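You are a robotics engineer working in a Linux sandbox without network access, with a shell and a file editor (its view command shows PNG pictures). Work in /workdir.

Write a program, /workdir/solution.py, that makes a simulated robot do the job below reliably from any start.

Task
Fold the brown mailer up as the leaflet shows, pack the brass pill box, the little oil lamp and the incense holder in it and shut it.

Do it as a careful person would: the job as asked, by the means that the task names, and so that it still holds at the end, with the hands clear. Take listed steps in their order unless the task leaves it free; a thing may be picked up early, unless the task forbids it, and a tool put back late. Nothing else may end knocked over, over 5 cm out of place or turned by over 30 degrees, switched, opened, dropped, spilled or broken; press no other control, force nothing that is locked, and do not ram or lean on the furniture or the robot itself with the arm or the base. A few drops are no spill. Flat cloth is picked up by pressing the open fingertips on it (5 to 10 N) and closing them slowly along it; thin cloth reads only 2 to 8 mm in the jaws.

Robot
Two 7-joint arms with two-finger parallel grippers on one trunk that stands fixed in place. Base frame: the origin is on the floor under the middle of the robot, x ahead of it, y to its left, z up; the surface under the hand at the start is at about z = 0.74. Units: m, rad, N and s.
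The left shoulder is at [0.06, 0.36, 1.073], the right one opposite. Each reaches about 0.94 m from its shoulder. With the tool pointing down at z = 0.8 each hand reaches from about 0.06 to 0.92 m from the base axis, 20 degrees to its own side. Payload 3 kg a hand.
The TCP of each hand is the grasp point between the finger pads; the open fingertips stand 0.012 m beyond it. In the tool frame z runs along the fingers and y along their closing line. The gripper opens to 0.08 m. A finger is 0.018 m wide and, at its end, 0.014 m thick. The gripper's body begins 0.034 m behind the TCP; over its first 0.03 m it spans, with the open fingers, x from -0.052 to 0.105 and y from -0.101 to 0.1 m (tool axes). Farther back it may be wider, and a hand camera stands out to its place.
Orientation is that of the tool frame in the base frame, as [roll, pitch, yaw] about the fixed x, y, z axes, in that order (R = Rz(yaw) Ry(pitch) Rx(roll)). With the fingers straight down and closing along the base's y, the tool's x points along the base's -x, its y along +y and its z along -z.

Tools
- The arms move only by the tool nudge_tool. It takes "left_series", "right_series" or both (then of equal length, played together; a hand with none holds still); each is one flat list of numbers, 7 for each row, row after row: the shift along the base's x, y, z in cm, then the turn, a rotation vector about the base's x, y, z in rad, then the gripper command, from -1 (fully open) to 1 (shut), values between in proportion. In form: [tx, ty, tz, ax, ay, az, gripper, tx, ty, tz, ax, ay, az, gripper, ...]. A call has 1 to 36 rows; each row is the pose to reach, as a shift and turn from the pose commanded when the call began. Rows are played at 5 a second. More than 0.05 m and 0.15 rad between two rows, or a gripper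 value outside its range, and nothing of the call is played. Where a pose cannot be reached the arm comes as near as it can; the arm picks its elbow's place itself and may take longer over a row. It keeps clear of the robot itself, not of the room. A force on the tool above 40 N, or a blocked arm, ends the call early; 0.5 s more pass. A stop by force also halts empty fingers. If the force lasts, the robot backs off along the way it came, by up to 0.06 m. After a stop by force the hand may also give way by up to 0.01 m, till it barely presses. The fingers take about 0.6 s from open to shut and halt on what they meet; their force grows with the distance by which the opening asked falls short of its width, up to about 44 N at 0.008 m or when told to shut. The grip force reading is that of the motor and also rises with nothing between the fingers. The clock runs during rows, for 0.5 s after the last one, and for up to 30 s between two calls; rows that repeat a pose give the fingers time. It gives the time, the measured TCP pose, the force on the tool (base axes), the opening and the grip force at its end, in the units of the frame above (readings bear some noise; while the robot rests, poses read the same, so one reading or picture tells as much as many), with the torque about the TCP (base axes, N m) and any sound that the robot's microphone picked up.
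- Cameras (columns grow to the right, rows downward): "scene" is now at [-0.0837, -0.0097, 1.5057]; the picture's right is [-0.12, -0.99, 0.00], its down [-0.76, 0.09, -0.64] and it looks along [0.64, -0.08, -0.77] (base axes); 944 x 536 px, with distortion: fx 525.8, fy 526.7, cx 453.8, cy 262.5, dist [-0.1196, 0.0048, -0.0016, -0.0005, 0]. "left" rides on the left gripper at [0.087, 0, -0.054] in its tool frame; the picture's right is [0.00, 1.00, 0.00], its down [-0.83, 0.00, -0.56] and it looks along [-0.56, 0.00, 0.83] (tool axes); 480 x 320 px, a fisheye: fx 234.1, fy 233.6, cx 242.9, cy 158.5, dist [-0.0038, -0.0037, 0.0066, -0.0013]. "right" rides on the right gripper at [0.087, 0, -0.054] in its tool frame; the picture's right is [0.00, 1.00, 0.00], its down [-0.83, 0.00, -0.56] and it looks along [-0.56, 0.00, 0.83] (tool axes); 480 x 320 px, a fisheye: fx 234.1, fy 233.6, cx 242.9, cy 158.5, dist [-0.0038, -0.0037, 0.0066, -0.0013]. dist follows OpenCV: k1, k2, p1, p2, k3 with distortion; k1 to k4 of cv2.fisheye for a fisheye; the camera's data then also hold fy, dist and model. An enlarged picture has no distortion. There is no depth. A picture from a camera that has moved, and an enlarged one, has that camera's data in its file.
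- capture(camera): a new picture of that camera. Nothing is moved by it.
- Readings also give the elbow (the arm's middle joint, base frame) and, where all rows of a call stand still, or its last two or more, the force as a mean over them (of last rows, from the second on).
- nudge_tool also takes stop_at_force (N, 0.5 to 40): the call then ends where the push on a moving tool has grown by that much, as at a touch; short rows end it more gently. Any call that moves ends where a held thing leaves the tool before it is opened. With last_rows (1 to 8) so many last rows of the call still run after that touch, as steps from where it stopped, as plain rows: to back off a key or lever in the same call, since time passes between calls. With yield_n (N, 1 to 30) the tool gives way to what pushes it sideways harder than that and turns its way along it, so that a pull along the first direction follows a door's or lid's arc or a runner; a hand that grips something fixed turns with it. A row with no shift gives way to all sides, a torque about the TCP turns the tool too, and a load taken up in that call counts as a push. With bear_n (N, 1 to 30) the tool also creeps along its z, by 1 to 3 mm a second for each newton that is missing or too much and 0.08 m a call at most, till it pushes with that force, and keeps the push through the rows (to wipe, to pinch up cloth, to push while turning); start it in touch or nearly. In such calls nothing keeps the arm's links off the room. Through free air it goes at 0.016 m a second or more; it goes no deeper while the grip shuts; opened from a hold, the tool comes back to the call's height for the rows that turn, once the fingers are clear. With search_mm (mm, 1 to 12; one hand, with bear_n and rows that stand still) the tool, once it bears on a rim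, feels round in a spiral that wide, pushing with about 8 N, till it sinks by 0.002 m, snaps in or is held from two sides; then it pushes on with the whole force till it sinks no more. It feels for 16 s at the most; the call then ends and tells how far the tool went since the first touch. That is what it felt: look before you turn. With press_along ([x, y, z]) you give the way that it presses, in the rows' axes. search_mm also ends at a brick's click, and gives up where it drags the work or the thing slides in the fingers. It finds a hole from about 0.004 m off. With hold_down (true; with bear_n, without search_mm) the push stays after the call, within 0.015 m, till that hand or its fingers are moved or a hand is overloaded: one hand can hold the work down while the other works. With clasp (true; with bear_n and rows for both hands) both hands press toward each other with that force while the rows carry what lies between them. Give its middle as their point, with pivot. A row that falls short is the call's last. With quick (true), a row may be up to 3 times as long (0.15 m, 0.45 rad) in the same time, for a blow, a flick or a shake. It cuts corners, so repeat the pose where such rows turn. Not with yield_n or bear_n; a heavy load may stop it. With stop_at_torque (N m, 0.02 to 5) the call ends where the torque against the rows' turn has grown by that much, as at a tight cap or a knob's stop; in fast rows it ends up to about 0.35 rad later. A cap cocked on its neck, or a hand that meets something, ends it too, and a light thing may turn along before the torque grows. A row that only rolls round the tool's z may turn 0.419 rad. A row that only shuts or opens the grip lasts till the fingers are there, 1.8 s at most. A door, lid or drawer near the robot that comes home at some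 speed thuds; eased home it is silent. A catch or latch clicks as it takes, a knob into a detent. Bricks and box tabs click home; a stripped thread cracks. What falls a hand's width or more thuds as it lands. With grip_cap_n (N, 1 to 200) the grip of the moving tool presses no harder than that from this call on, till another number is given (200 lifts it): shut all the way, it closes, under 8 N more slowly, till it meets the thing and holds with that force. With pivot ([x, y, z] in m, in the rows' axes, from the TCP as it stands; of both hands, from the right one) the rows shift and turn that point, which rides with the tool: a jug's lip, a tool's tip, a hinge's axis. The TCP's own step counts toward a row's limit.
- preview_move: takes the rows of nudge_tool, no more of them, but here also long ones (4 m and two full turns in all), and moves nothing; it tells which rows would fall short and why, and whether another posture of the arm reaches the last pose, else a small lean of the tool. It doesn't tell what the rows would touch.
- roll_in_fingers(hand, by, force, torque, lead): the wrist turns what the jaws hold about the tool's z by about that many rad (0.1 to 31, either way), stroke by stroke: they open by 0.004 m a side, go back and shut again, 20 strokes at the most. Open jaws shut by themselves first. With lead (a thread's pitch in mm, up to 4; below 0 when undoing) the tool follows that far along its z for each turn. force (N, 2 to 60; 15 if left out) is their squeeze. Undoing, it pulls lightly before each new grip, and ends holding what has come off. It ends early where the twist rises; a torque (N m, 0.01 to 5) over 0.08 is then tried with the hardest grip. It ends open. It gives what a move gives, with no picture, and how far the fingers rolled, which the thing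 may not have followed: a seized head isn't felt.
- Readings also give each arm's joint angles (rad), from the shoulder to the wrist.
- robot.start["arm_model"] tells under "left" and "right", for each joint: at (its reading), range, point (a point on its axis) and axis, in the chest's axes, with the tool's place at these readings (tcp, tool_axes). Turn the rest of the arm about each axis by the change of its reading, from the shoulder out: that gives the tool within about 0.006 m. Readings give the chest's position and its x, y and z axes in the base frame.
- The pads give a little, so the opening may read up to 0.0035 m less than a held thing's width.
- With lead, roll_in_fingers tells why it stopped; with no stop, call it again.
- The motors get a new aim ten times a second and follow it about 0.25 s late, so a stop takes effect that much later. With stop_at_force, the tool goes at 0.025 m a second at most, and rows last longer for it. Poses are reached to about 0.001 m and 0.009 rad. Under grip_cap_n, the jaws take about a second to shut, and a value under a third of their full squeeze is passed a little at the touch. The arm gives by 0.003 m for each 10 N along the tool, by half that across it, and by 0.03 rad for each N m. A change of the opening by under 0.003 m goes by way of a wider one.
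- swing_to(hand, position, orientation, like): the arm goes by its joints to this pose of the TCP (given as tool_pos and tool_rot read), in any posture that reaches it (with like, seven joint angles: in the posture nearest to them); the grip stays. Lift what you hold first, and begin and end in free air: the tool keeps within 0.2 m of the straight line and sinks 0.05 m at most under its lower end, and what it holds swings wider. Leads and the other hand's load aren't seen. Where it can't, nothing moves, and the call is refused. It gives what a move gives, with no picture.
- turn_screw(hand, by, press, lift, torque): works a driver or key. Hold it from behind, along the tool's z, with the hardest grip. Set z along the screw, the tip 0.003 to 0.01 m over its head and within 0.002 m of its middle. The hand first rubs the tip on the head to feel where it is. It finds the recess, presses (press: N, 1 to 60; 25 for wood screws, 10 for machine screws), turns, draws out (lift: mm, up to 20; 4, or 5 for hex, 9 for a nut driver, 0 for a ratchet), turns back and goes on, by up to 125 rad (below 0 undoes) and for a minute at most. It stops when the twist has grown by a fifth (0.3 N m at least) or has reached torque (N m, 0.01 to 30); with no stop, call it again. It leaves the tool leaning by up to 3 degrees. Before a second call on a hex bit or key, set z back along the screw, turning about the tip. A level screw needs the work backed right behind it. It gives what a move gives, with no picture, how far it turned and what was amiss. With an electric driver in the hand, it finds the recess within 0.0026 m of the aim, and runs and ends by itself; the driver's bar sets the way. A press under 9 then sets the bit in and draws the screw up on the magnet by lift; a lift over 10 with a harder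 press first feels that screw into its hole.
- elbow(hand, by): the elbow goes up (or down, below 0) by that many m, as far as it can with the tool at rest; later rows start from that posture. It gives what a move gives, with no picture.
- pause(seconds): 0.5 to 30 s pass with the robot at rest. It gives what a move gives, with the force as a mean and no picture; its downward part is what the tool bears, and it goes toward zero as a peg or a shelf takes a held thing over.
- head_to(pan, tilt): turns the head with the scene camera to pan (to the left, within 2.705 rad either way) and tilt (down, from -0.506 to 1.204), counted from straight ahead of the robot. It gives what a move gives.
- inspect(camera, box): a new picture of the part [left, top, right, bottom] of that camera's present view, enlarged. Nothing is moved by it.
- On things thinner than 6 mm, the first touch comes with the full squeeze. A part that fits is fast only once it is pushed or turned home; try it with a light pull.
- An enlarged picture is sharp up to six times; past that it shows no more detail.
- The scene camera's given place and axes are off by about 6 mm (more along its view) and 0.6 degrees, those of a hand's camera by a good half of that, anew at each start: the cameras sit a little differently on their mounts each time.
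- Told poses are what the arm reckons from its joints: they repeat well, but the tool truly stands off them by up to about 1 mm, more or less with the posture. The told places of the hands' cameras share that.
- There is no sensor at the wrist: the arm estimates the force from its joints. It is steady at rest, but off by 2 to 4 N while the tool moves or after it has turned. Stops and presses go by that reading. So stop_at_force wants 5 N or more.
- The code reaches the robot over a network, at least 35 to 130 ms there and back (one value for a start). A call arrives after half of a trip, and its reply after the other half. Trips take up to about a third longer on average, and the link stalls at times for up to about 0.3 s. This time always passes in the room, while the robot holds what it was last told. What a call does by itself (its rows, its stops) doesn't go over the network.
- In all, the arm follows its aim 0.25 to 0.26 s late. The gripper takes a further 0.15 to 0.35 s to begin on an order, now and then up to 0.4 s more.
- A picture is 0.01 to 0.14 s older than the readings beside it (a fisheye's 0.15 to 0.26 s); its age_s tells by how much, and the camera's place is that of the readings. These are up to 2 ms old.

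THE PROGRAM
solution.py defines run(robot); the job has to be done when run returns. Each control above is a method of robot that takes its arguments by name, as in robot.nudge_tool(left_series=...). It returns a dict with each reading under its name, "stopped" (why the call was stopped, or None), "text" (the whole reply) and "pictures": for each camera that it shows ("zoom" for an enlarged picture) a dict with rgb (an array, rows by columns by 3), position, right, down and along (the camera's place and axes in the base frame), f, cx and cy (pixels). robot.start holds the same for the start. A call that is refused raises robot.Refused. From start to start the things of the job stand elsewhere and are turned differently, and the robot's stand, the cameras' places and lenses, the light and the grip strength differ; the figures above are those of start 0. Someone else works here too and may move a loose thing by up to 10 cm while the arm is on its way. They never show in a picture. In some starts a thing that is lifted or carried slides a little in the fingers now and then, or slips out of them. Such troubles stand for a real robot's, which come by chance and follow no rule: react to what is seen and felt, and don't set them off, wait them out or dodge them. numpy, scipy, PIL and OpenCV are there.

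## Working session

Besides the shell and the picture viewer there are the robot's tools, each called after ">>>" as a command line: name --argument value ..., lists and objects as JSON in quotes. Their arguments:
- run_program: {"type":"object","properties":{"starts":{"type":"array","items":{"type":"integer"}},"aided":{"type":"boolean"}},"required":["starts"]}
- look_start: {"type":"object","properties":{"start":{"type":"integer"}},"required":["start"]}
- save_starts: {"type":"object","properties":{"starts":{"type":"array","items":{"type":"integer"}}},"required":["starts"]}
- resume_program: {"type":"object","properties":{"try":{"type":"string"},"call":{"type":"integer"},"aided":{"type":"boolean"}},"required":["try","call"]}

Start 0 reads:
time: 0.0
left_tool_pos: [0.4093, 0.0338, 1.0644]
left_tool_rot: [3.141, 0.0, 3.141]
left_contact_force: [0.0, 0.0, 0.0]
left_torque: [0.0, 0.0, 0.0]
left_gripper_width: 0.08
left_gripper_force: 0.1
left_joint angles: [0.609, -0.201, 0.138, 2.313, 0.031, 1.028, 0.726]
left_elbow: [0.068, 0.341, 1.399]
right_tool_pos: [0.542, -0.3721, 1.0528]
right_tool_rot: [3.142, 0.0, -3.142]
right_contact_force: [0.0, 0.0, 0.0]
right_torque: [0.0, 0.0, 0.0]
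right_gripper_width: 0.08
right_gripper_force: 0.0
right_joint angles: [-0.038, -0.173, 0.012, 2.316, 0.003, 0.998, -0.028]
right_elbow: [0.0871, -0.3602, 1.3981]
chest position: [0.0, 0.0001, 1.073]
chest axes: [[1.0, 0.0, 0.0], [0.0, 1.0, 0.0], [0.0, 0.0, 1.0]]
head pan, tilt: [-0.12, 0.871]
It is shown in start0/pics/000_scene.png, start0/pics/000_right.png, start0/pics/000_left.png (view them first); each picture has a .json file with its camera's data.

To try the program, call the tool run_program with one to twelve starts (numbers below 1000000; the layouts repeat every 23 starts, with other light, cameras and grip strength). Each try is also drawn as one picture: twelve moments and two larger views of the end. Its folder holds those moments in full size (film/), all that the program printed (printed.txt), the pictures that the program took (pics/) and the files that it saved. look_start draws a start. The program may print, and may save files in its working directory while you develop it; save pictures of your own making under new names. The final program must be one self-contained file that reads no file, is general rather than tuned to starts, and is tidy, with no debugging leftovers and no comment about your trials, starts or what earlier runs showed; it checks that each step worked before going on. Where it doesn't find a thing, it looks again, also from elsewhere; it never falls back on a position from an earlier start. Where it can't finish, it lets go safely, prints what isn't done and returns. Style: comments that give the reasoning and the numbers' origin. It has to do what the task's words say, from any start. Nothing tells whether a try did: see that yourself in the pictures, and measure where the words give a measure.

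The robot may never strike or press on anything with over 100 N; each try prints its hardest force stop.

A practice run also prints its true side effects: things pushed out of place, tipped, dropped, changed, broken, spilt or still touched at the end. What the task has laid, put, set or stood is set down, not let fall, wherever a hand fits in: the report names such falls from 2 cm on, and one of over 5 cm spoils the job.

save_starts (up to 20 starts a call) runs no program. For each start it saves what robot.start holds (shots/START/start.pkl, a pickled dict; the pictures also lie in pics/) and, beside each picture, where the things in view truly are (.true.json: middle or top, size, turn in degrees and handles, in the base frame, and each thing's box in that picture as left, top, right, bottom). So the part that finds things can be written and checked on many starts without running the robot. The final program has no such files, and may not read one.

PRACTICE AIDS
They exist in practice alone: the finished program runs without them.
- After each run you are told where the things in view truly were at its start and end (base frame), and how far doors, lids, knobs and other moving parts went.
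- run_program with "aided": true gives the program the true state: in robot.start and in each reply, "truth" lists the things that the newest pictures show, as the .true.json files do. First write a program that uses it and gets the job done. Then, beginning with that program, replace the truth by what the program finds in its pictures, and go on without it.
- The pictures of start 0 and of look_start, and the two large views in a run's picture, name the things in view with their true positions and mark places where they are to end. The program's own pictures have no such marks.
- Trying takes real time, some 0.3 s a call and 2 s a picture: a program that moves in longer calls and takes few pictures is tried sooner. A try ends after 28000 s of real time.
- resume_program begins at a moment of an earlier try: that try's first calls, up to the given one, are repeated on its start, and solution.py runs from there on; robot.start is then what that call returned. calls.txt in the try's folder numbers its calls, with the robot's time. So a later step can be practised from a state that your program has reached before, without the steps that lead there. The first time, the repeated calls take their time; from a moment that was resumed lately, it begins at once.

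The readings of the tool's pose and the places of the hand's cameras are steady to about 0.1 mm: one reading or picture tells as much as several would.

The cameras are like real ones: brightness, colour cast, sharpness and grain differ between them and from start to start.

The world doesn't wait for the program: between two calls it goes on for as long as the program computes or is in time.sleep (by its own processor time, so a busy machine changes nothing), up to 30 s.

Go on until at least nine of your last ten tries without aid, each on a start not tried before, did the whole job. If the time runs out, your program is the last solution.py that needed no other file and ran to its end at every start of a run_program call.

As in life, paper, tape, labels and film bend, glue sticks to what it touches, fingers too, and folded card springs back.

```bash
cd /workdir; ls -laR . | head -50; cat start0/pics/*.json; nproc; free -g; python3 -c "import cv2, scipy, numpy; print(cv2.__version__, scipy.__version__, numpy.__version__)"; python3 --version
```

```text
.:
total 16
drwxr-xr-x  4 agent agent 4096 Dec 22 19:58 .
drwxr-xr-x 22 root  root  4096 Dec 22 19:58 ..
drwxr-xr-x  2 agent agent 4096 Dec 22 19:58 pics
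drwxr-xr-x  3 agent agent 4096 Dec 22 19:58 start0

./pics:
total 8
drwxr-xr-x 2 agent agent 4096 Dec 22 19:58 .
drwxr-xr-x 4 agent agent 4096 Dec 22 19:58 ..

./start0:
total 12
drwxr-xr-x 3 agent agent 4096 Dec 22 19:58 .
drwxr-xr-x 4 agent agent 4096 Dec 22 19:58 ..
drwxr-xr-x 2 agent agent 4096 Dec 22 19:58 pics

./start0/pics:
total 1016
drwxr-xr-x 2 agent agent   4096 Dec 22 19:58 .
drwxr-xr-x 3 agent agent   4096 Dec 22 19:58 ..
-rw-r--r-- 1 agent agent    274 Jan  1  1970 000_left.json
-rw-r--r-- 1 agent agent 211380 Jan  1  1970 000_left.png
-rw-r--r-- 1 agent agent    272 Jan  1  1970 000_right.json
-rw-r--r-- 1 agent agent 222779 Jan  1  1970 000_right.png
-rw-r--r-- 1 agent agent    281 Jan  1  1970 000_scene.json
-rw-r--r-- 1 agent agent 578089 Jan  1  1970 000_scene.png
{"position": [0.3219, 0.034, 1.1181], "right": [-0.0001, 1.0, -0.0012], "down": [0.8267, 0.0007, 0.5626], "along": [0.5626, -0.0009, -0.8267], "f": 234.1, "cx": 242.9, "cy": 158.5, "fy": 233.6, "dist": [-0.0038, -0.0037, 0.0066, -0.0013], "model": "fisheye", "age_s": 0.244}{"position": [0.4561, -0.3719, 1.106], "right": [0.0004, 1.0, -0.0007], "down": [0.8268, -0.0, 0.5624], "along": [0.5624, -0.0008, -0.8268], "f": 234.1, "cx": 242.9, "cy": 158.5, "fy": 233.6, "dist": [-0.0038, -0.0037, 0.0066, -0.0013], "model": "fisheye", "age_s": 0.199}{"position": [-0.0837, -0.0097, 1.5057], "right": [-0.1201, -0.9928, 0.0], "down": [-0.7598, 0.0919, -0.6436], "along": [0.6389, -0.0773, -0.7654], "f": 525.8, "cx": 453.8, "cy": 262.5, "fy": 526.7, "dist": [-0.1196, 0.0048, -0.0016, -0.0005, 0], "model": "radial", "age_s": 0.032}2
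               total        used        free      shared  buff/cache   available
Mem:               3           0           3           0           0           3
Swap:              0           0           0
4.12.0 1.16.1 2.3.5
Python 3.13.15
```

View /workdir/start0/pics/000_scene.png

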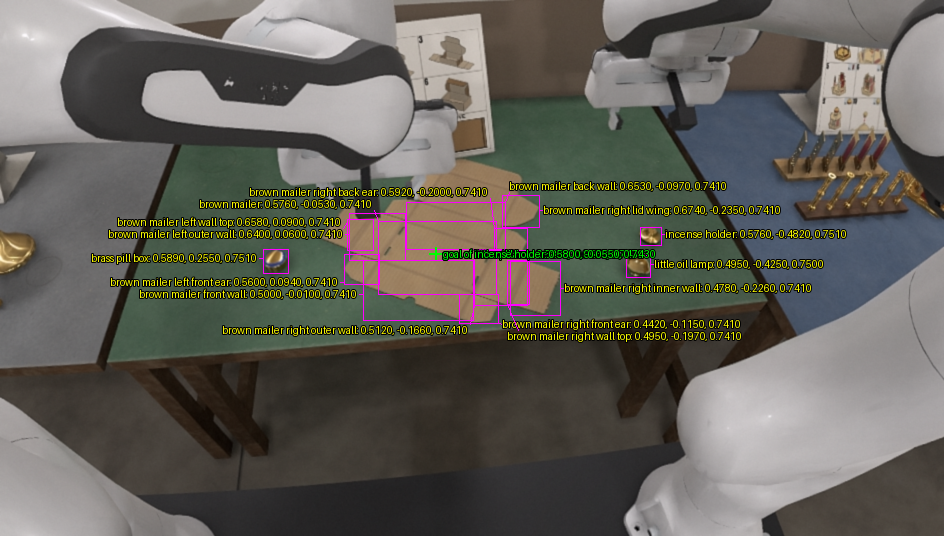

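View /workdir/start0/pics/000_left.png

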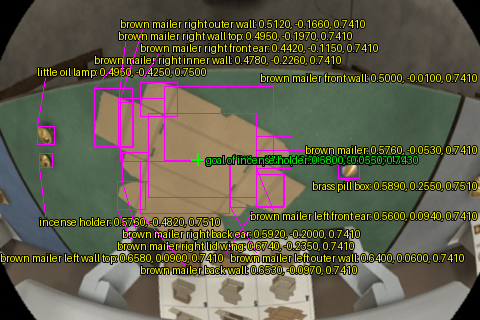

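View /workdir/start0/pics/000_right.png

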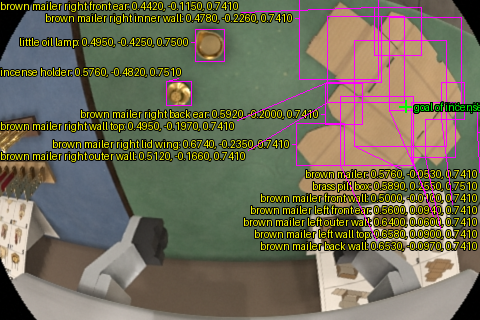

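>>> save_starts --starts '[0,1,2,3,4,5,6,7,8,9,10,11,12,13,14,15,16,17,18,19]'

```text
shots/0: start.pkl, pics/000_scene.true.json, pics/000_right.true.json, pics/000_left.true.json
shots/1: start.pkl, pics/000_scene.true.json, pics/000_right.true.json, pics/000_left.true.json
shots/2: start.pkl, pics/000_scene.true.json, pics/000_right.true.json, pics/000_left.true.json
shots/3: start.pkl, pics/000_scene.true.json, pics/000_right.true.json, pics/000_left.true.json
shots/4: start.pkl, pics/000_scene.true.json, pics/000_right.true.json, pics/000_left.true.json
shots/5: start.pkl, pics/000_scene.true.json, pics/000_right.true.json, pics/000_left.true.json
shots/6: start.pkl, pics/000_scene.true.json, pics/000_right.true.json, pics/000_left.true.json
shots/7: start.pkl, pics/000_scene.true.json, pics/000_right.true.json, pics/000_left.true.json
shots/8: start.pkl, pics/000_scene.true.json, pics/000_right.true.json, pics/000_left.true.json
shots/9: start.pkl, pics/000_scene.true.json, pics/000_right.true.json, pics/000_left.true.json
shots/10: start.pkl, pics/000_scene.true.json, pics/000_right.true.json, pics/000_left.true.json
shots/11: start.pkl, pics/000_scene.true.json, pics/000_right.true.json, pics/000_left.true.json
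shots/12: start.pkl, pics/000_scene.true.json, pics/000_right.true.json, pics/000_left.true.json
shots/13: start.pkl, pics/000_scene.true.json, pics/000_right.true.json, pics/000_left.true.json
shots/14: start.pkl, pics/000_scene.true.json, pics/000_right.true.json, pics/000_left.true.json
shots/15: start.pkl, pics/000_scene.true.json, pics/000_right.true.json, pics/000_left.true.json
shots/16: start.pkl, pics/000_scene.true.json, pics/000_right.true.json, pics/000_left.true.json
shots/17: start.pkl, pics/000_scene.true.json, pics/000_right.true.json, pics/000_left.true.json
shots/18: start.pkl, pics/000_scene.true.json, pics/000_right.true.json, pics/000_left.true.json
shots/19: start.pkl, pics/000_scene.true.json, pics/000_right.true.json, pics/000_left.true.json
```

```bash
cd /workdir; ls -R shots | head -30; cat shots/0/pics/*scene*.true.json
```

```text
shots:
0
1
10
11
12
13
14
15
16
17
18
19
2
3
4
5
6
7
8
9

shots/0:
pics
start.pkl

shots/0/pics:
000_left.json
000_left.png
000_left.true.json
{"time_s": 0.0, "things": [{"name": "brown mailer", "centre": [0.576, -0.053, 0.741], "size": [0.196, 0.113, 0.003], "yaw": -120.0, "tilt": 0, "foot_top_z": [0.74, 0.743], "box": [378, 221, 496, 294]}, {"name": "brass pill box", "centre": [0.589, 0.255, 0.751], "size": [0.045, 0.045, 0.023], "yaw": 118.0, "tilt": 0, "foot_top_z": [0.74, 0.763], "box": [263, 249, 288, 273]}, {"name": "brown mailer inside", "top": [0.58, -0.055, 0.743], "size": [0.152, 0.086], "yaw": -120.0}, {"name": "little oil lamp", "centre": [0.495, -0.425, 0.75], "size": [0.042, 0.048, 0.021], "yaw": -58.0, "tilt": 0, "foot_top_z": [0.74, 0.761], "box": [626, 255, 650, 277]}, {"name": "incense holder", "centre": [0.576, -0.482, 0.751], "size": [0.04, 0.04, 0.022], "yaw": 134.0, "tilt": 0, "foot_top_z":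 [0.74, 0.762], "box": [640, 227, 661, 245]}, {"name": "brown mailer front wall", "centre": [0.5, -0.01, 0.741], "moves": "turns", "axis": [0.49, 0.87, 0.0], "pivot": [0.527, -0.025, 0.741], "now": 0.0, "shut_open": [90.0, 0.0], "box": [363, 260, 473, 320]}, {"name": "brown mailer right inner wall", "centre": [0.478, -0.226, 0.741], "handles": [[0.467, -0.247, 0.741]], "moves": "turns", "axis": [-0.87, 0.49, 0.0], "pivot": [0.493, -0.199, 0.741], "now": 0.0, "shut_open": [90.0, 0.0], "box": [510, 261, 560, 315]}, {"name": "brown mailer right front ear", "centre": [0.442, -0.115, 0.741], "handles": [[0.436, -0.134, 0.741]], "moves": "turns", "axis": [-0.87, 0.49, 0.0], "pivot": [0.452, -0.092, 0.741], "now": -0.0, "shut_open": [90.0, 0.0], "box": [459, 294, 498, 323]}, {"name": "brown mailer right back ear", "centre": [0.592, -0.2, 0.741], "handles": [[0.579, -0.215, 0.741]], "moves": "turns", "axis": [-0.87, 0.49, 0.0], "pivot": [0.607, -0.18, 0.741], "now": 0.0, "shut_open": [90.0, 0.0], "box": [494, 228, 527, 256]}, {"name": "brown mailer right wall top", "centre": [0.495, -0.197, 0.741], "moves": "turns", "axis": [-0.87, 0.49, 0.0], "pivot": [0.497, -0.194, 0.741], "now": 0.0, "shut_open": [90.0, 0.0], "box": [507, 260, 529, 304]}, {"name": "brown mailer left front ear", "centre": [0.56, 0.094, 0.741], "handles": [[0.573, 0.109, 0.741]], "moves": "turns", "axis": [0.87, -0.49, 0.0], "pivot": [0.546, 0.073, 0.741], "now": -0.0, "shut_open": [90.0, 0.0], "box": [344, 254, 379, 284]}, {"name": "brown mailer right lid wing", "centre": [0.674, -0.235, 0.741], "handles": [[0.673, -0.261, 0.741]], "moves": "turns", "axis": [-0.87, 0.49, 0.0], "pivot": [0.684, -0.214, 0.741], "now": 0.0, "shut_open": [90.0, 0.0], "box": [502, 195, 539, 227]}, {"name": "brown mailer right outer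 wall", "centre": [0.512, -0.166, 0.741], "moves": "turns", "axis": [-0.87, 0.49, 0.0], "pivot": [0.528, -0.139, 0.741], "now": -0.0, "shut_open": [90.0, 0.0], "box": [474, 250, 527, 305]}, {"name": "brown mailer left outer wall", "centre": [0.64, 0.06, 0.741], "moves": "turns", "axis": [0.87, -0.49, 0.0], "pivot": [0.625, 0.032, 0.741], "now": -0.0, "shut_open": [90.0, 0.0], "box": [349, 213, 405, 260]}, {"name": "brown mailer left wall top", "centre": [0.658, 0.09, 0.741], "moves": "turns", "axis": [0.87, -0.49, 0.0], "pivot": [0.656, 0.087, 0.741], "now": 0.0, "shut_open": [90.0, 0.0], "box": [347, 219, 373, 250]}, {"name": "brown mailer back wall", "centre": [0.653, -0.097, 0.741], "moves": "turns", "axis": [-0.49, -0.87, 0.0], "pivot": [0.625, -0.081, 0.741], "now": -0.0, "shut_open": [90.0, 0.0], "box": [406, 202, 505, 249]}]}
```

>>> save_starts --starts '[20,21,22]'

```text
shots/20: start.pkl, pics/000_scene.true.json, pics/000_right.true.json, pics/000_left.true.json
shots/21: start.pkl, pics/000_scene.true.json, pics/000_right.true.json, pics/000_left.true.json
shots/22: start.pkl, pics/000_scene.true.json, pics/000_right.true.json, pics/000_left.true.json
```

```bash
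cd /workdir; python3 -c "
import json,glob,pickle
for s in range(23):
    T={}
    for f in glob.glob(f'shots/{s}/pics/*.true.json'):
        for t in json.load(open(f))['things']: T[t['name']]=t
    d=pickle.load(open(f'shots/{s}/start.pkl','rb'))
    print(s, d['left_tool_pos'], d['right_tool_pos'], d.get('head pan, tilt'))
    for n in T:
        if 'moves' not in T[n]: print('   ',n,{k:v for k,v in T[n].items() if k not in('name','box','tilt')})
print(d.keys())
print(d['arm_model'])
print(d['text'])
"

```

```text
0 [0.4093, 0.0338, 1.0644] [0.542, -0.3721, 1.0528] [-0.12, 0.871]
    brown mailer {'centre': [0.576, -0.053, 0.741], 'size': [0.196, 0.113, 0.003], 'yaw': -120.0, 'foot_top_z': [0.74, 0.743]}
    brass pill box {'centre': [0.589, 0.255, 0.751], 'size': [0.045, 0.045, 0.023], 'yaw': 118.0, 'foot_top_z': [0.74, 0.763]}
    brown mailer inside {'top': [0.58, -0.055, 0.743], 'size': [0.152, 0.086], 'yaw': -120.0}
    little oil lamp {'centre': [0.495, -0.425, 0.75], 'size': [0.042, 0.048, 0.021], 'yaw': -58.0, 'foot_top_z': [0.74, 0.761]}
    incense holder {'centre': [0.576, -0.482, 0.751], 'size': [0.04, 0.04, 0.022], 'yaw': 134.0, 'foot_top_z': [0.74, 0.762]}
1 [0.5156, 0.0242, 1.0767] [0.5334, -0.4138, 1.0756] [-0.412, 0.737]
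    brown mailer {'centre': [0.517, -0.133, 0.741], 'size': [0.196, 0.113, 0.003], 'yaw': -103.0, 'foot_top_z': [0.74, 0.743]}
    brass pill box {'centre': [0.74, 0.131, 0.751], 'size': [0.045, 0.045, 0.023], 'yaw': -74.0, 'foot_top_z': [0.74, 0.763]}
    brown mailer inside {'top': [0.521, -0.134, 0.743], 'size': [0.152, 0.086], 'yaw': -103.0}
    little oil lamp {'centre': [0.628, -0.457, 0.75], 'size': [0.042, 0.048, 0.021], 'yaw': -168.0, 'foot_top_z': [0.74, 0.761]}
    incense holder {'centre': [0.757, -0.34, 0.751], 'size': [0.04, 0.04, 0.022], 'yaw': -7.0, 'foot_top_z': [0.74, 0.762]}
2 [0.6229, 0.2196, 1.0385] [0.5672, -0.2932, 0.989] [0.162, 0.881]
    brown mailer {'centre': [0.559, 0.051, 0.741], 'size': [0.196, 0.113, 0.003], 'yaw': -92.0, 'foot_top_z': [0.74, 0.743]}
    brass pill box {'centre': [0.521, 0.329, 0.751], 'size': [0.045, 0.045, 0.023], 'yaw': 59.0, 'foot_top_z': [0.74, 0.763]}
    brown mailer inside {'top': [0.563, 0.051, 0.743], 'size': [0.152, 0.086], 'yaw': -92.0}
    little oil lamp {'centre': [0.717, -0.139, 0.75], 'size': [0.042, 0.048, 0.021], 'yaw': -138.0, 'foot_top_z': [0.74, 0.761]}
    incense holder {'centre': [0.607, -0.264, 0.751], 'size': [0.04, 0.04, 0.022], 'yaw': -165.0, 'foot_top_z': [0.74, 0.762]}
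3 [0.6415, 0.1472, 1.0325] [0.5384, -0.4054, 1.0669] [-0.056, 0.836]
    brown mailer {'centre': [0.561, -0.122, 0.741], 'size': [0.196, 0.113, 0.003], 'yaw': -70.0, 'foot_top_z': [0.74, 0.743]}
    brass pill box {'centre': [0.594, 0.328, 0.751], 'size': [0.045, 0.045, 0.023], 'yaw': -45.0, 'foot_top_z': [0.74, 0.763]}
    brown mailer inside {'top': [0.564, -0.121, 0.743], 'size': [0.152, 0.086], 'yaw': -70.0}
    little oil lamp {'centre': [0.72, -0.328, 0.75], 'size': [0.042, 0.048, 0.021], 'yaw': 99.0, 'foot_top_z': [0.74, 0.761]}
    incense holder {'centre': [0.565, -0.364, 0.751], 'size': [0.04, 0.04, 0.022], 'yaw': -134.0, 'foot_top_z': [0.74, 0.762]}
4 [0.6614, 0.1922, 1.0414] [0.526, -0.3107, 1.0182] [-0.007, 0.892]
    brown mailer {'centre': [0.561, 0.033, 0.741], 'size': [0.196, 0.113, 0.003], 'yaw': -77.0, 'foot_top_z': [0.74, 0.743]}
    brass pill box {'centre': [0.478, 0.372, 0.751], 'size': [0.045, 0.045, 0.023], 'yaw': 30.0, 'foot_top_z': [0.74, 0.763]}
    brown mailer inside {'top': [0.565, 0.034, 0.743], 'size': [0.152, 0.086], 'yaw': -77.0}
    little oil lamp {'centre': [0.476, -0.382, 0.75], 'size': [0.042, 0.048, 0.021], 'yaw': -171.0, 'foot_top_z': [0.74, 0.761]}
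    incense holder {'centre': [0.552, -0.402, 0.751], 'size': [0.04, 0.04, 0.022], 'yaw': -13.0, 'foot_top_z': [0.74, 0.762]}
5 [0.5867, 0.1558, 1.0268] [0.5627, -0.2349, 1.0265] [-0.105, 0.846]
    brown mailer {'centre': [0.578, 0.006, 0.741], 'size': [0.196, 0.113, 0.003], 'yaw': -107.0, 'foot_top_z': [0.74, 0.743]}
    brass pill box {'centre': [0.595, 0.326, 0.751], 'size': [0.045, 0.045, 0.023], 'yaw': 152.0, 'foot_top_z': [0.74, 0.763]}
    brown mailer inside {'top': [0.582, 0.004, 0.743], 'size': [0.152, 0.086], 'yaw': -107.0}
    little oil lamp {'centre': [0.689, -0.304, 0.75], 'size': [0.042, 0.048, 0.021], 'yaw': -96.0, 'foot_top_z': [0.74, 0.761]}
    incense holder {'centre': [0.512, -0.33, 0.751], 'size': [0.04, 0.04, 0.022], 'yaw': 86.0, 'foot_top_z': [0.74, 0.762]}
6 [0.6259, 0.1111, 1.0427] [0.4571, -0.3401, 0.9992] [-0.087, 0.813]
    brown mailer {'centre': [0.553, -0.176, 0.741], 'size': [0.196, 0.113, 0.003], 'yaw': -94.0, 'foot_top_z': [0.74, 0.743]}
    brass pill box {'centre': [0.574, 0.16, 0.751], 'size': [0.045, 0.045, 0.023], 'yaw': 135.0, 'foot_top_z': [0.74, 0.763]}
    brown mailer inside {'top': [0.557, -0.176, 0.743], 'size': [0.152, 0.086], 'yaw': -94.0}
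    little oil lamp {'centre': [0.762, -0.383, 0.75], 'size': [0.042, 0.048, 0.021], 'yaw': 9.0, 'foot_top_z': [0.74, 0.761]}
    incense holder {'centre': [0.615, -0.424, 0.751], 'size': [0.04, 0.04, 0.022], 'yaw': 95.0, 'foot_top_z': [0.74, 0.762]}
7 [0.5267, 0.007, 0.9962] [0.4377, -0.4325, 1.0242] [-0.131, 0.878]
    brown mailer {'centre': [0.472, -0.102, 0.741], 'size': [0.196, 0.113, 0.003], 'yaw': -98.0, 'foot_top_z': [0.74, 0.743]}
    brass pill box {'centre': [0.478, 0.19, 0.751], 'size': [0.045, 0.045, 0.023], 'yaw': 78.0, 'foot_top_z': [0.74, 0.763]}
    brown mailer inside {'top': [0.476, -0.103, 0.743], 'size': [0.152, 0.086], 'yaw': -98.0}
    little oil lamp {'centre': [0.499, -0.505, 0.75], 'size': [0.042, 0.048, 0.021], 'yaw': -98.0, 'foot_top_z': [0.74, 0.761]}
    incense holder {'centre': [0.653, -0.318, 0.751], 'size': [0.04, 0.04, 0.022], 'yaw': 59.0, 'foot_top_z': [0.74, 0.762]}
8 [0.5233, 0.1852, 1.0699] [0.4967, -0.2202, 1.0161] [-0.019, 0.808]
    brown mailer {'centre': [0.518, -0.027, 0.741], 'size': [0.196, 0.113, 0.003], 'yaw': -94.0, 'foot_top_z': [0.74, 0.743]}
    brass pill box {'centre': [0.621, 0.305, 0.751], 'size': [0.045, 0.045, 0.023], 'yaw': 2.0, 'foot_top_z': [0.74, 0.763]}
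    brown mailer inside {'top': [0.522, -0.027, 0.743], 'size': [0.152, 0.086], 'yaw': -94.0}
    little oil lamp {'centre': [0.819, -0.299, 0.75], 'size': [0.042, 0.048, 0.021], 'yaw': 127.0, 'foot_top_z': [0.74, 0.761]}
    incense holder {'centre': [0.709, -0.226, 0.751], 'size': [0.04, 0.04, 0.022], 'yaw': 120.0, 'foot_top_z': [0.74, 0.762]}
9 [0.6274, 0.2427, 1.0616] [0.626, -0.216, 1.0524] [-0.031, 0.81]
    brown mailer {'centre': [0.574, 0.016, 0.741], 'size': [0.196, 0.113, 0.003], 'yaw': -95.0, 'foot_top_z': [0.74, 0.743]}
    brass pill box {'centre': [0.748, 0.362, 0.751], 'size': [0.045, 0.045, 0.023], 'yaw': 105.0, 'foot_top_z': [0.74, 0.763]}
    brown mailer inside {'top': [0.578, 0.016, 0.743], 'size': [0.152, 0.086], 'yaw': -95.0}
    little oil lamp {'centre': [0.58, -0.299, 0.75], 'size': [0.042, 0.048, 0.021], 'yaw': 128.0, 'foot_top_z': [0.74, 0.761]}
    incense holder {'centre': [0.791, -0.204, 0.751], 'size': [0.04, 0.04, 0.022], 'yaw': 92.0, 'foot_top_z': [0.74, 0.762]}
10 [0.5258, 0.2617, 1.0542] [0.6053, -0.2266, 1.026] [0.119, 0.925]
    brown mailer {'centre': [0.489, 0.057, 0.741], 'size': [0.196, 0.113, 0.003], 'yaw': -95.0, 'foot_top_z': [0.74, 0.743]}
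    brass pill box {'centre': [0.589, 0.342, 0.751], 'size': [0.045, 0.045, 0.023], 'yaw': -9.0, 'foot_top_z': [0.74, 0.763]}
    brown mailer inside {'top': [0.493, 0.057, 0.743], 'size': [0.152, 0.086], 'yaw': -95.0}
    little oil lamp {'centre': [0.454, -0.278, 0.75], 'size': [0.042, 0.048, 0.021], 'yaw': 154.0, 'foot_top_z': [0.74, 0.761]}
    incense holder {'centre': [0.388, -0.138, 0.751], 'size': [0.04, 0.04, 0.022], 'yaw': -106.0, 'foot_top_z': [0.74, 0.762]}
11 [0.5653, 0.243, 0.9781] [0.4939, -0.2009, 0.9784] [0.145, 0.834]
    brown mailer {'centre': [0.549, 0.103, 0.741], 'size': [0.196, 0.113, 0.003], 'yaw': -117.0, 'foot_top_z': [0.74, 0.743]}
    brass pill box {'centre': [0.667, 0.399, 0.751], 'size': [0.045, 0.045, 0.023], 'yaw': 68.0, 'foot_top_z': [0.74, 0.763]}
    brown mailer inside {'top': [0.552, 0.102, 0.743], 'size': [0.152, 0.086], 'yaw': -117.0}
    little oil lamp {'centre': [0.545, -0.181, 0.75], 'size': [0.042, 0.048, 0.021], 'yaw': 33.0, 'foot_top_z': [0.74, 0.761]}
    incense holder {'centre': [0.624, -0.218, 0.751], 'size': [0.04, 0.04, 0.022], 'yaw': 51.0, 'foot_top_z': [0.74, 0.762]}
12 [0.5613, 0.0293, 1.0673] [0.4631, -0.3686, 1.0148] [-0.113, 0.831]
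    brown mailer {'centre': [0.57, -0.115, 0.741], 'size': [0.196, 0.113, 0.003], 'yaw': -98.0, 'foot_top_z': [0.74, 0.743]}
    brass pill box {'centre': [0.578, 0.217, 0.751], 'size': [0.045, 0.045, 0.023], 'yaw': -30.0, 'foot_top_z': [0.74, 0.763]}
    brown mailer inside {'top': [0.574, -0.115, 0.743], 'size': [0.152, 0.086], 'yaw': -98.0}
    little oil lamp {'centre': [0.693, -0.393, 0.75], 'size': [0.042, 0.048, 0.021], 'yaw': -100.0, 'foot_top_z': [0.74, 0.761]}
    incense holder {'centre': [0.606, -0.416, 0.751], 'size': [0.04, 0.04, 0.022], 'yaw': 167.0, 'foot_top_z': [0.74, 0.762]}
13 [0.6041, 0.0392, 1.0296] [0.4706, -0.3481, 1.0323] [-0.173, 0.82]
    brown mailer {'centre': [0.525, -0.145, 0.741], 'size': [0.196, 0.113, 0.003], 'yaw': -93.0, 'foot_top_z': [0.74, 0.743]}
    brass pill box {'centre': [0.611, 0.196, 0.751], 'size': [0.045, 0.045, 0.023], 'yaw': 147.0, 'foot_top_z': [0.74, 0.763]}
    brown mailer inside {'top': [0.529, -0.146, 0.743], 'size': [0.152, 0.086], 'yaw': -93.0}
    little oil lamp {'centre': [0.523, -0.503, 0.75], 'size': [0.042, 0.048, 0.021], 'yaw': 25.0, 'foot_top_z': [0.74, 0.761]}
    incense holder {'centre': [0.761, -0.39, 0.751], 'size': [0.04, 0.04, 0.022], 'yaw': -137.0, 'foot_top_z': [0.74, 0.762]}
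14 [0.4084, 0.0398, 1.0594] [0.5314, -0.4519, 1.0189] [-0.138, 0.824]
    brown mailer {'centre': [0.55, -0.095, 0.741], 'size': [0.196, 0.113, 0.003], 'yaw': -91.0, 'foot_top_z': [0.74, 0.743]}
    brass pill box {'centre': [0.497, 0.211, 0.751], 'size': [0.045, 0.045, 0.023], 'yaw': 107.0, 'foot_top_z': [0.74, 0.763]}
    brown mailer inside {'top': [0.554, -0.095, 0.743], 'size': [0.152, 0.086], 'yaw': -91.0}
    little oil lamp {'centre': [0.605, -0.428, 0.75], 'size': [0.042, 0.048, 0.021], 'yaw': -88.0, 'foot_top_z': [0.74, 0.761]}
    incense holder {'centre': [0.764, -0.279, 0.751], 'size': [0.04, 0.04, 0.022], 'yaw': 145.0, 'foot_top_z': [0.74, 0.762]}
15 [0.5753, 0.3256, 0.9806] [0.5794, -0.1806, 1.013] [0.138, 0.888]
    brown mailer {'centre': [0.488, 0.048, 0.741], 'size': [0.196, 0.113, 0.003], 'yaw': -82.0, 'foot_top_z': [0.74, 0.743]}
    brass pill box {'centre': [0.493, 0.496, 0.751], 'size': [0.045, 0.045, 0.023], 'yaw': 161.0, 'foot_top_z': [0.74, 0.763]}
    brown mailer inside {'top': [0.492, 0.048, 0.743], 'size': [0.152, 0.086], 'yaw': -82.0}
    little oil lamp {'centre': [0.666, -0.26, 0.75], 'size': [0.042, 0.048, 0.021], 'yaw': -53.0, 'foot_top_z': [0.74, 0.761]}
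    incense holder {'centre': [0.575, -0.29, 0.751], 'size': [0.04, 0.04, 0.022], 'yaw': -3.0, 'foot_top_z': [0.74, 0.762]}
16 [0.5432, 0.1224, 0.9964] [0.566, -0.374, 1.0475] [-0.162, 0.84]
    brown mailer {'centre': [0.555, -0.063, 0.741], 'size': [0.196, 0.113, 0.003], 'yaw': -87.0, 'foot_top_z': [0.74, 0.743]}
    brass pill box {'centre': [0.644, 0.236, 0.751], 'size': [0.045, 0.045, 0.023], 'yaw': -134.0, 'foot_top_z': [0.74, 0.763]}
    brown mailer inside {'top': [0.559, -0.063, 0.743], 'size': [0.152, 0.086], 'yaw': -87.0}
    little oil lamp {'centre': [0.58, -0.348, 0.75], 'size': [0.042, 0.048, 0.021], 'yaw': -93.0, 'foot_top_z': [0.74, 0.761]}
    incense holder {'centre': [0.726, -0.265, 0.751], 'size': [0.04, 0.04, 0.022], 'yaw': 34.0, 'foot_top_z': [0.74, 0.762]}
17 [0.4871, 0.2166, 1.0654] [0.4958, -0.147, 1.0579] [0.063, 0.901]
    brown mailer {'centre': [0.445, 0.047, 0.741], 'size': [0.196, 0.113, 0.003], 'yaw': -77.0, 'foot_top_z': [0.74, 0.743]}
    brass pill box {'centre': [0.493, 0.33, 0.751], 'size': [0.045, 0.045, 0.023], 'yaw': -109.0, 'foot_top_z': [0.74, 0.763]}
    brown mailer inside {'top': [0.448, 0.048, 0.743], 'size': [0.152, 0.086], 'yaw': -77.0}
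    little oil lamp {'centre': [0.636, -0.243, 0.75], 'size': [0.042, 0.048, 0.021], 'yaw': 165.0, 'foot_top_z': [0.74, 0.761]}
    incense holder {'centre': [0.405, -0.184, 0.751], 'size': [0.04, 0.04, 0.022], 'yaw': 43.0, 'foot_top_z': [0.74, 0.762]}
18 [0.5937, 0.2816, 1.0282] [0.5254, -0.2648, 1.0824] [0.052, 0.82]
    brown mailer {'centre': [0.55, -0.016, 0.741], 'size': [0.196, 0.113, 0.003], 'yaw': -105.0, 'foot_top_z': [0.74, 0.743]}
    brass pill box {'centre': [0.651, 0.501, 0.751], 'size': [0.045, 0.045, 0.023], 'yaw': 171.0, 'foot_top_z': [0.74, 0.763]}
    brown mailer inside {'top': [0.554, -0.018, 0.743], 'size': [0.152, 0.086], 'yaw': -105.0}
    little oil lamp {'centre': [0.795, -0.253, 0.75], 'size': [0.042, 0.048, 0.021], 'yaw': -24.0, 'foot_top_z': [0.74, 0.761]}
    incense holder {'centre': [0.504, -0.34, 0.751], 'size': [0.04, 0.04, 0.022], 'yaw': 165.0, 'foot_top_z': [0.74, 0.762]}
19 [0.4064, 0.0565, 1.072] [0.4523, -0.4466, 1.0706] [-0.192, 0.836]
    brown mailer {'centre': [0.536, -0.188, 0.741], 'size': [0.196, 0.113, 0.003], 'yaw': -66.0, 'foot_top_z': [0.74, 0.743]}
    brass pill box {'centre': [0.619, 0.092, 0.751], 'size': [0.045, 0.045, 0.023], 'yaw': -67.0, 'foot_top_z': [0.74, 0.763]}
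    brown mailer inside {'top': [0.539, -0.186, 0.743], 'size': [0.152, 0.086], 'yaw': -66.0}
    little oil lamp {'centre': [0.728, -0.354, 0.75], 'size': [0.042, 0.048, 0.021], 'yaw': -27.0, 'foot_top_z': [0.74, 0.761]}
    incense holder {'centre': [0.639, -0.489, 0.751], 'size': [0.04, 0.04, 0.022], 'yaw': 135.0, 'foot_top_z': [0.74, 0.762]}
20 [0.5452, 0.1237, 1.0667] [0.5322, -0.3311, 1.0622] [0.019, 0.808]
    brown mailer {'centre': [0.559, 0.008, 0.741], 'size': [0.196, 0.113, 0.003], 'yaw': -77.0, 'foot_top_z': [0.74, 0.743]}
    brass pill box {'centre': [0.749, 0.36, 0.751], 'size': [0.045, 0.045, 0.023], 'yaw': 48.0, 'foot_top_z': [0.74, 0.763]}
    brown mailer inside {'top': [0.563, 0.009, 0.743], 'size': [0.152, 0.086], 'yaw': -77.0}
    little oil lamp {'centre': [0.762, -0.427, 0.75], 'size': [0.042, 0.048, 0.021], 'yaw': -169.0, 'foot_top_z': [0.74, 0.761]}
    incense holder {'centre': [0.637, -0.321, 0.751], 'size': [0.04, 0.04, 0.022], 'yaw': 106.0, 'foot_top_z': [0.74, 0.762]}
21 [0.5772, 0.1373, 0.9876] [0.5963, -0.2796, 1.0726] [0.091, 0.82]
    brown mailer {'centre': [0.596, -0.064, 0.741], 'size': [0.196, 0.113, 0.003], 'yaw': -66.0, 'foot_top_z': [0.74, 0.743]}
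    brass pill box {'centre': [0.777, 0.247, 0.751], 'size': [0.045, 0.045, 0.023], 'yaw': -5.0, 'foot_top_z': [0.74, 0.763]}
    brown mailer inside {'top': [0.599, -0.063, 0.743], 'size': [0.152, 0.086], 'yaw': -66.0}
    little oil lamp {'centre': [0.757, -0.176, 0.75], 'size': [0.042, 0.048, 0.021], 'yaw': -39.0, 'foot_top_z': [0.74, 0.761]}
    incense holder {'centre': [0.841, -0.16, 0.751], 'size': [0.04, 0.04, 0.022], 'yaw': -106.0, 'foot_top_z': [0.74, 0.762]}
22 [0.6898, 0.1112, 1.0351] [0.4449, -0.3093, 1.0324] [-0.185, 0.892]
    brown mailer {'centre': [0.506, -0.051, 0.741], 'size': [0.196, 0.113, 0.003], 'yaw': -71.0, 'foot_top_z': [0.74, 0.743]}
    brass pill box {'centre': [0.602, 0.265, 0.751], 'size': [0.045, 0.045, 0.023], 'yaw': -156.0, 'foot_top_z': [0.74, 0.763]}
    brown mailer inside {'top': [0.51, -0.05, 0.743], 'size': [0.152, 0.086], 'yaw': -71.0}
    little oil lamp {'centre': [0.572, -0.336, 0.75], 'size': [0.042, 0.048, 0.021], 'yaw': -5.0, 'foot_top_z': [0.74, 0.761]}
    incense holder {'centre': [0.611, -0.415, 0.751], 'size': [0.04, 0.04, 0.022], 'yaw': 171.0, 'foot_top_z': [0.74, 0.762]}
    leaflet {'centre': [0.942, 0.039, 0.873], 'size': [0.42, 0.193, 0.265], 'yaw': -81.0, 'foot_top_z': [0.74, 1.005]}
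dict_keys(['stopped', 'text', 'time', 'left_tool_pos', 'left_tool_rot', 'left_contact_force', 'left_torque', 'left_gripper_width', 'left_gripper_force', 'left_joint angles', 'left_elbow', 'right_tool_pos', 'right_tool_rot', 'right_contact_force', 'right_torque', 'right_gripper_width', 'right_gripper_force', 'right_joint angles', 'right_elbow', 'chest position', 'chest axes', 'head pan, tilt', 'pictures', 'arm_model'])
{'left': {'at': [0.34715, 0.42638, 0.03491, 1.57307, -0.01623, 1.14267, 0.38519], 'range': [[-2.86234, 2.86234], [-1.72788, 1.72788], [-2.86234, 2.86234], [0.10472, 3.03687], [-2.86234, 2.86234], [-0.57596, 3.12414], [-3.64774, 2.07694]], 'point': [[0.06, 0.36, 0.0], [0.06, 0.36, 0.0], [0.1829, 0.3155, 0.2877], [0.2525, 0.2873, 0.2536], [0.6084, 0.1443, 0.1692], [0.6084, 0.1443, 0.1692], [0.6899, 0.1112, 0.0621]], 'axis': [[0.0, 0.0, -1.0], [0.3403, 0.9403, 0.0], [-0.3888, 0.1407, -0.9105], [0.3699, 0.929, -0.0144], [-0.8429, 0.3421, 0.4154], [0.3762, 0.9265, 0.0004], [0.0, -0.0004, 1.0]], 'slides': [False, False, False, False, False, False, False], 'tcp': [0.6899, 0.1112, -0.0379], 'tool_axes': [[-1.0, 0.0004, 0.0], [0.0004, 1.0, 0.0004], [0.0, 0.0004, -1.0]]}, 'right': {'at': [0.04992, -0.44366, 0.08063, 2.62847, 0.03997, 0.95679, 0.09791], 'range': [[-2.86234, 2.86234], [-1.72788, 1.72788], [-2.86234, 2.86234], [0.10472, 3.03687], [-2.86234, 2.86234], [-0.57596, 3.12414], [-3.64774, 2.07694]], 'point': [[0.06, -0.36, 0.0], [0.06, -0.36, 0.0], [-0.0755, -0.3668, 0.2854], [-0.0016, -0.3564, 0.3207], [0.3575, -0.3175, 0.1665], [0.3575, -0.3175, 0.1665], [0.445, -0.309, 0.0594]], 'axis': [[0.0, 0.0, 1.0], [-0.0499, 0.9988, 0.0], [-0.4287, -0.0214, 0.9032], [-0.1224, 0.9919, -0.0345], [0.8129, 0.0802, -0.5769], [-0.0995, 0.995, -0.0018], [-0.0008, -0.0019, -1.0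]], 'slides': [False, False, False, False, False, False, False], 'tcp': [0.4449, -0.3091, -0.0406], 'tool_axes': [[-1.0, -0.0017, 0.0008], [-0.0017, 1.0, -0.0019], [-0.0008, -0.0019, -1.0]]}}
time: 0.0
left_tool_pos: [0.6898, 0.1112, 1.0351]
left_tool_rot: [3.141, 0.0, 3.142]
left_contact_force: [0.0, 0.0, 0.0]
left_torque: [0.0, 0.0, 0.0]
left_gripper_width: 0.0799
left_gripper_force: 0.0
left_joint angles: [0.347, 0.426, 0.035, 1.573, -0.016, 1.143, 0.386]
left_elbow: [0.253, 0.287, 1.327]
right_tool_pos: [0.4449, -0.3093, 1.0324]
right_tool_rot: [-3.14, 0.0, -3.14]
right_contact_force: [0.0, 0.0, 0.0]
right_torque: [0.0, 0.0, 0.0]
right_gripper_width: 0.0799
right_gripper_force: 0.1
right_joint angles: [0.051, -0.443, 0.08, 2.628, 0.04, 0.956, 0.098]
right_elbow: [-0.002, -0.356, 1.3941]
chest position: [-0.0, -0.0001, 1.0729]
chest axes: [[1.0, -0.0002, 0.0], [0.0002, 1.0, 0.0], [0.0, 0.0, 1.0]]
head pan, tilt: [-0.185, 0.892]
```

```bash
cd /workdir; python3 -c "
import cv2,numpy as np
ims=[cv2.resize(cv2.imread(f'shots/{s}/pics/000_scene.png'),(629,357),interpolation=cv2.INTER_AREA) for s in range(12)]
cv2.imwrite('pics/m1.png',np.vstack([np.hstack(ims[i*3:i*3+3]) for i in range(4)]))
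ims=[cv2.resize(cv2.imread(f'shots/{s%23}/pics/000_scene.png'),(629,357),interpolation=cv2.INTER_AREA) for s in range(12,24)]
cv2.imwrite('pics/m2.png',np.vstack([np.hstack(ims[i*3:i*3+3]) for i in range(4)]))
"

```

```text
(no output)
```

View /workdir/pics/m1.png

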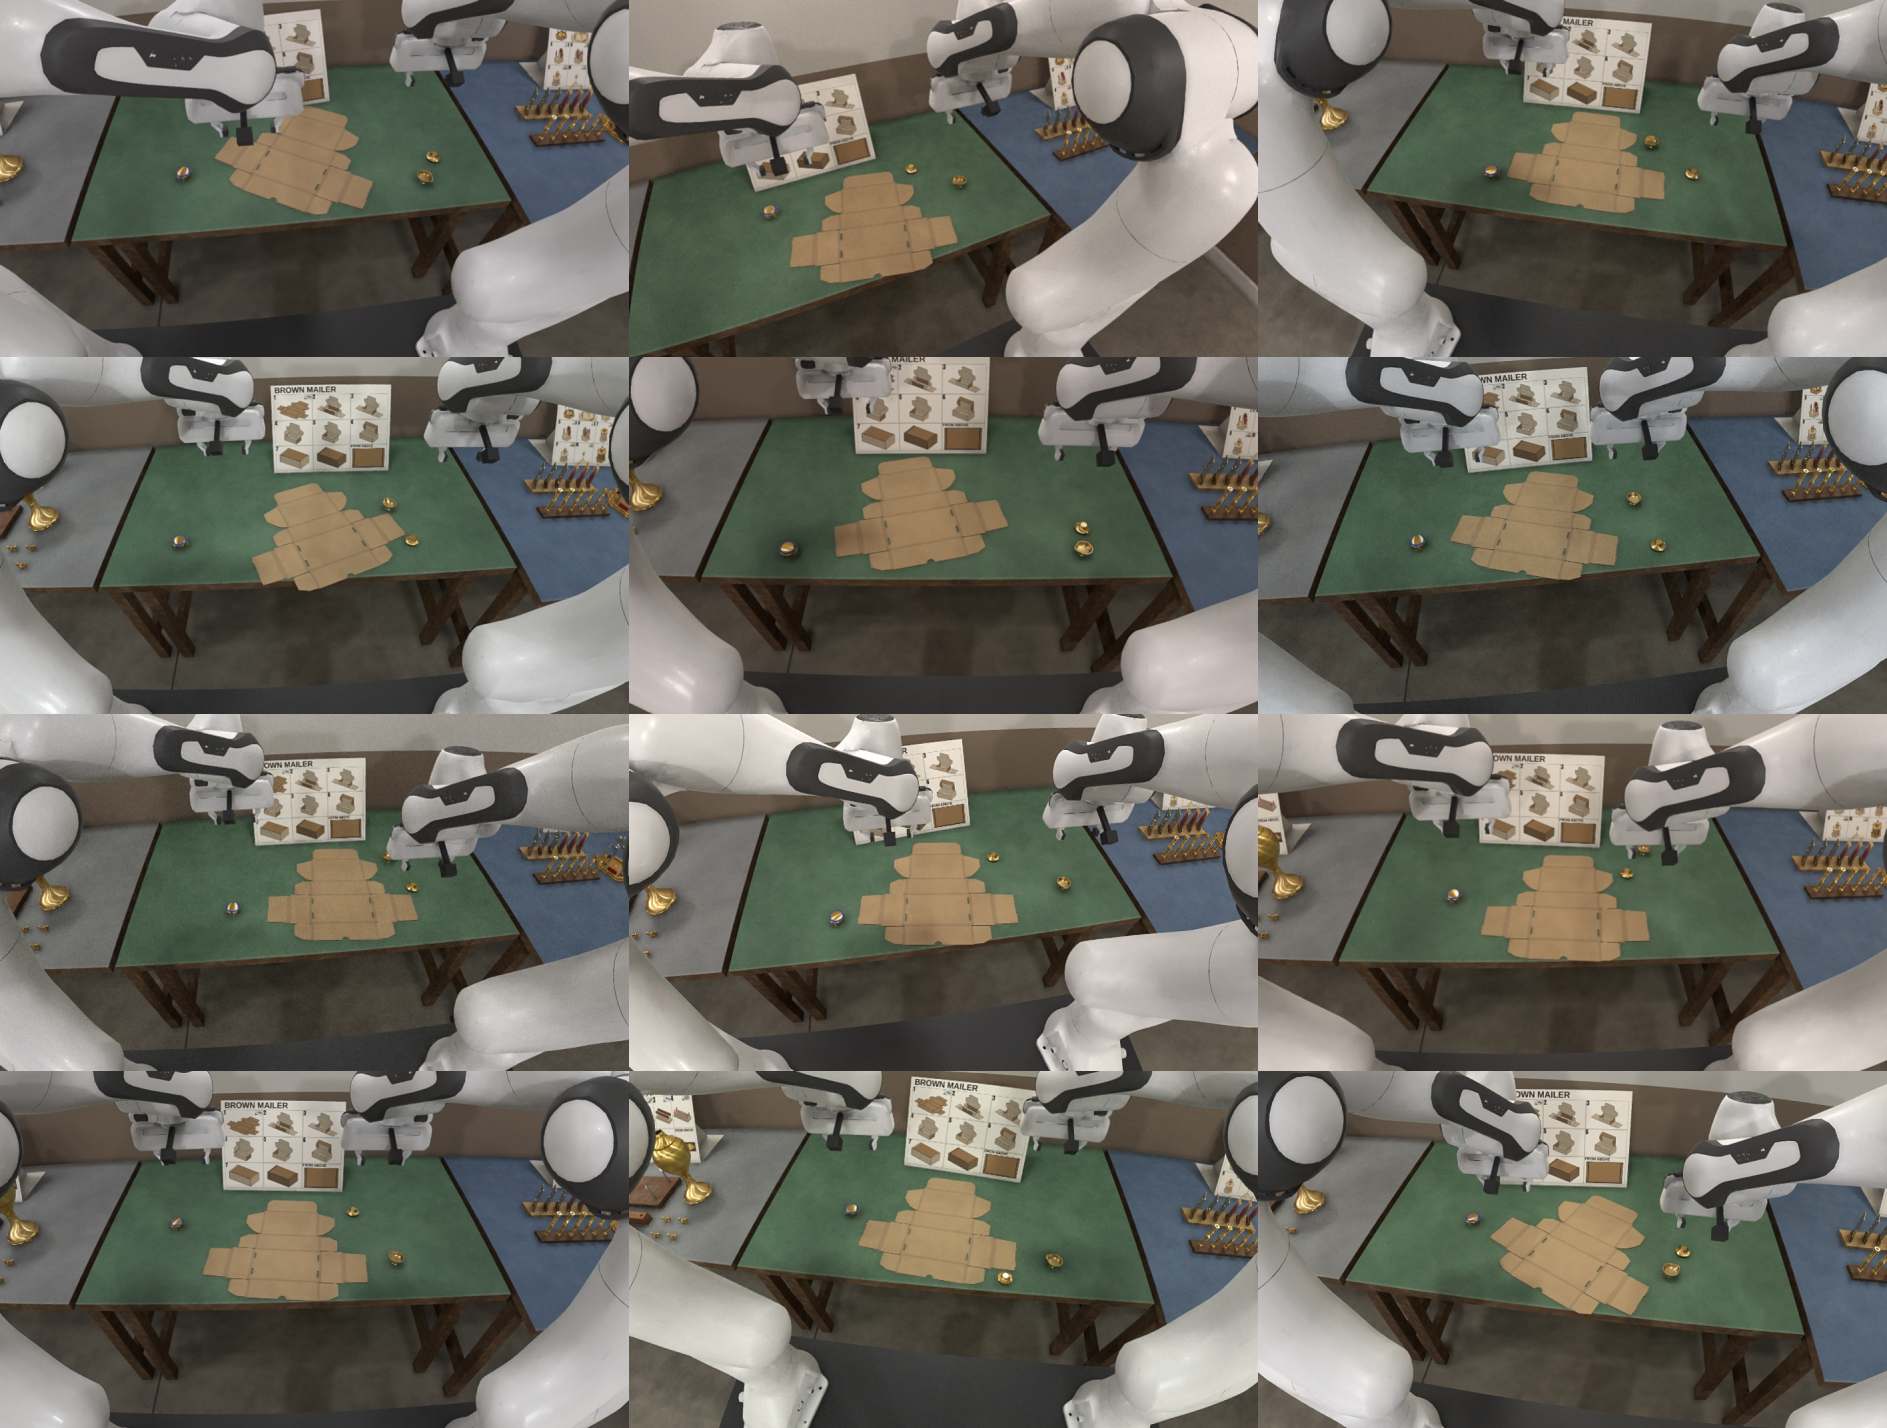

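```bash
cd /workdir; cat > solution.py <<'EOF'
import numpy as np, cv2, json
def run(robot):
    s=robot.start
    print([k for k in dir(robot) if not k.startswith('_')])
    print(s['pictures']['scene'].keys())
    r=robot.inspect(camera='scene', box=[320,50,540,210])
    print(r['text']); print({k:v for k,v in r['pictures']['zoom'].items() if k!='rgb'}, r['pictures']['zoom']['rgb'].shape)
    for bx in ([335,65,435,125],[420,65,520,125],[335,110,435,170],[420,110,520,170],[335,140,435,200],[420,140,520,200]):
        r=robot.inspect(camera='scene', box=bx)
    r=robot.inspect(camera='scene', box=[290,200,570,380])
    r=robot.nudge_tool(left_series=[0,0,0,0,0,0,1]*3)
    print(r['text']); print(r.keys()); print(r['pictures'].keys())
    print(json.dumps(r.get('truth')))
    r=robot.capture(camera='left')
    print(r['text']); print(r.keys())
EOF
```

```text
(no output)
```

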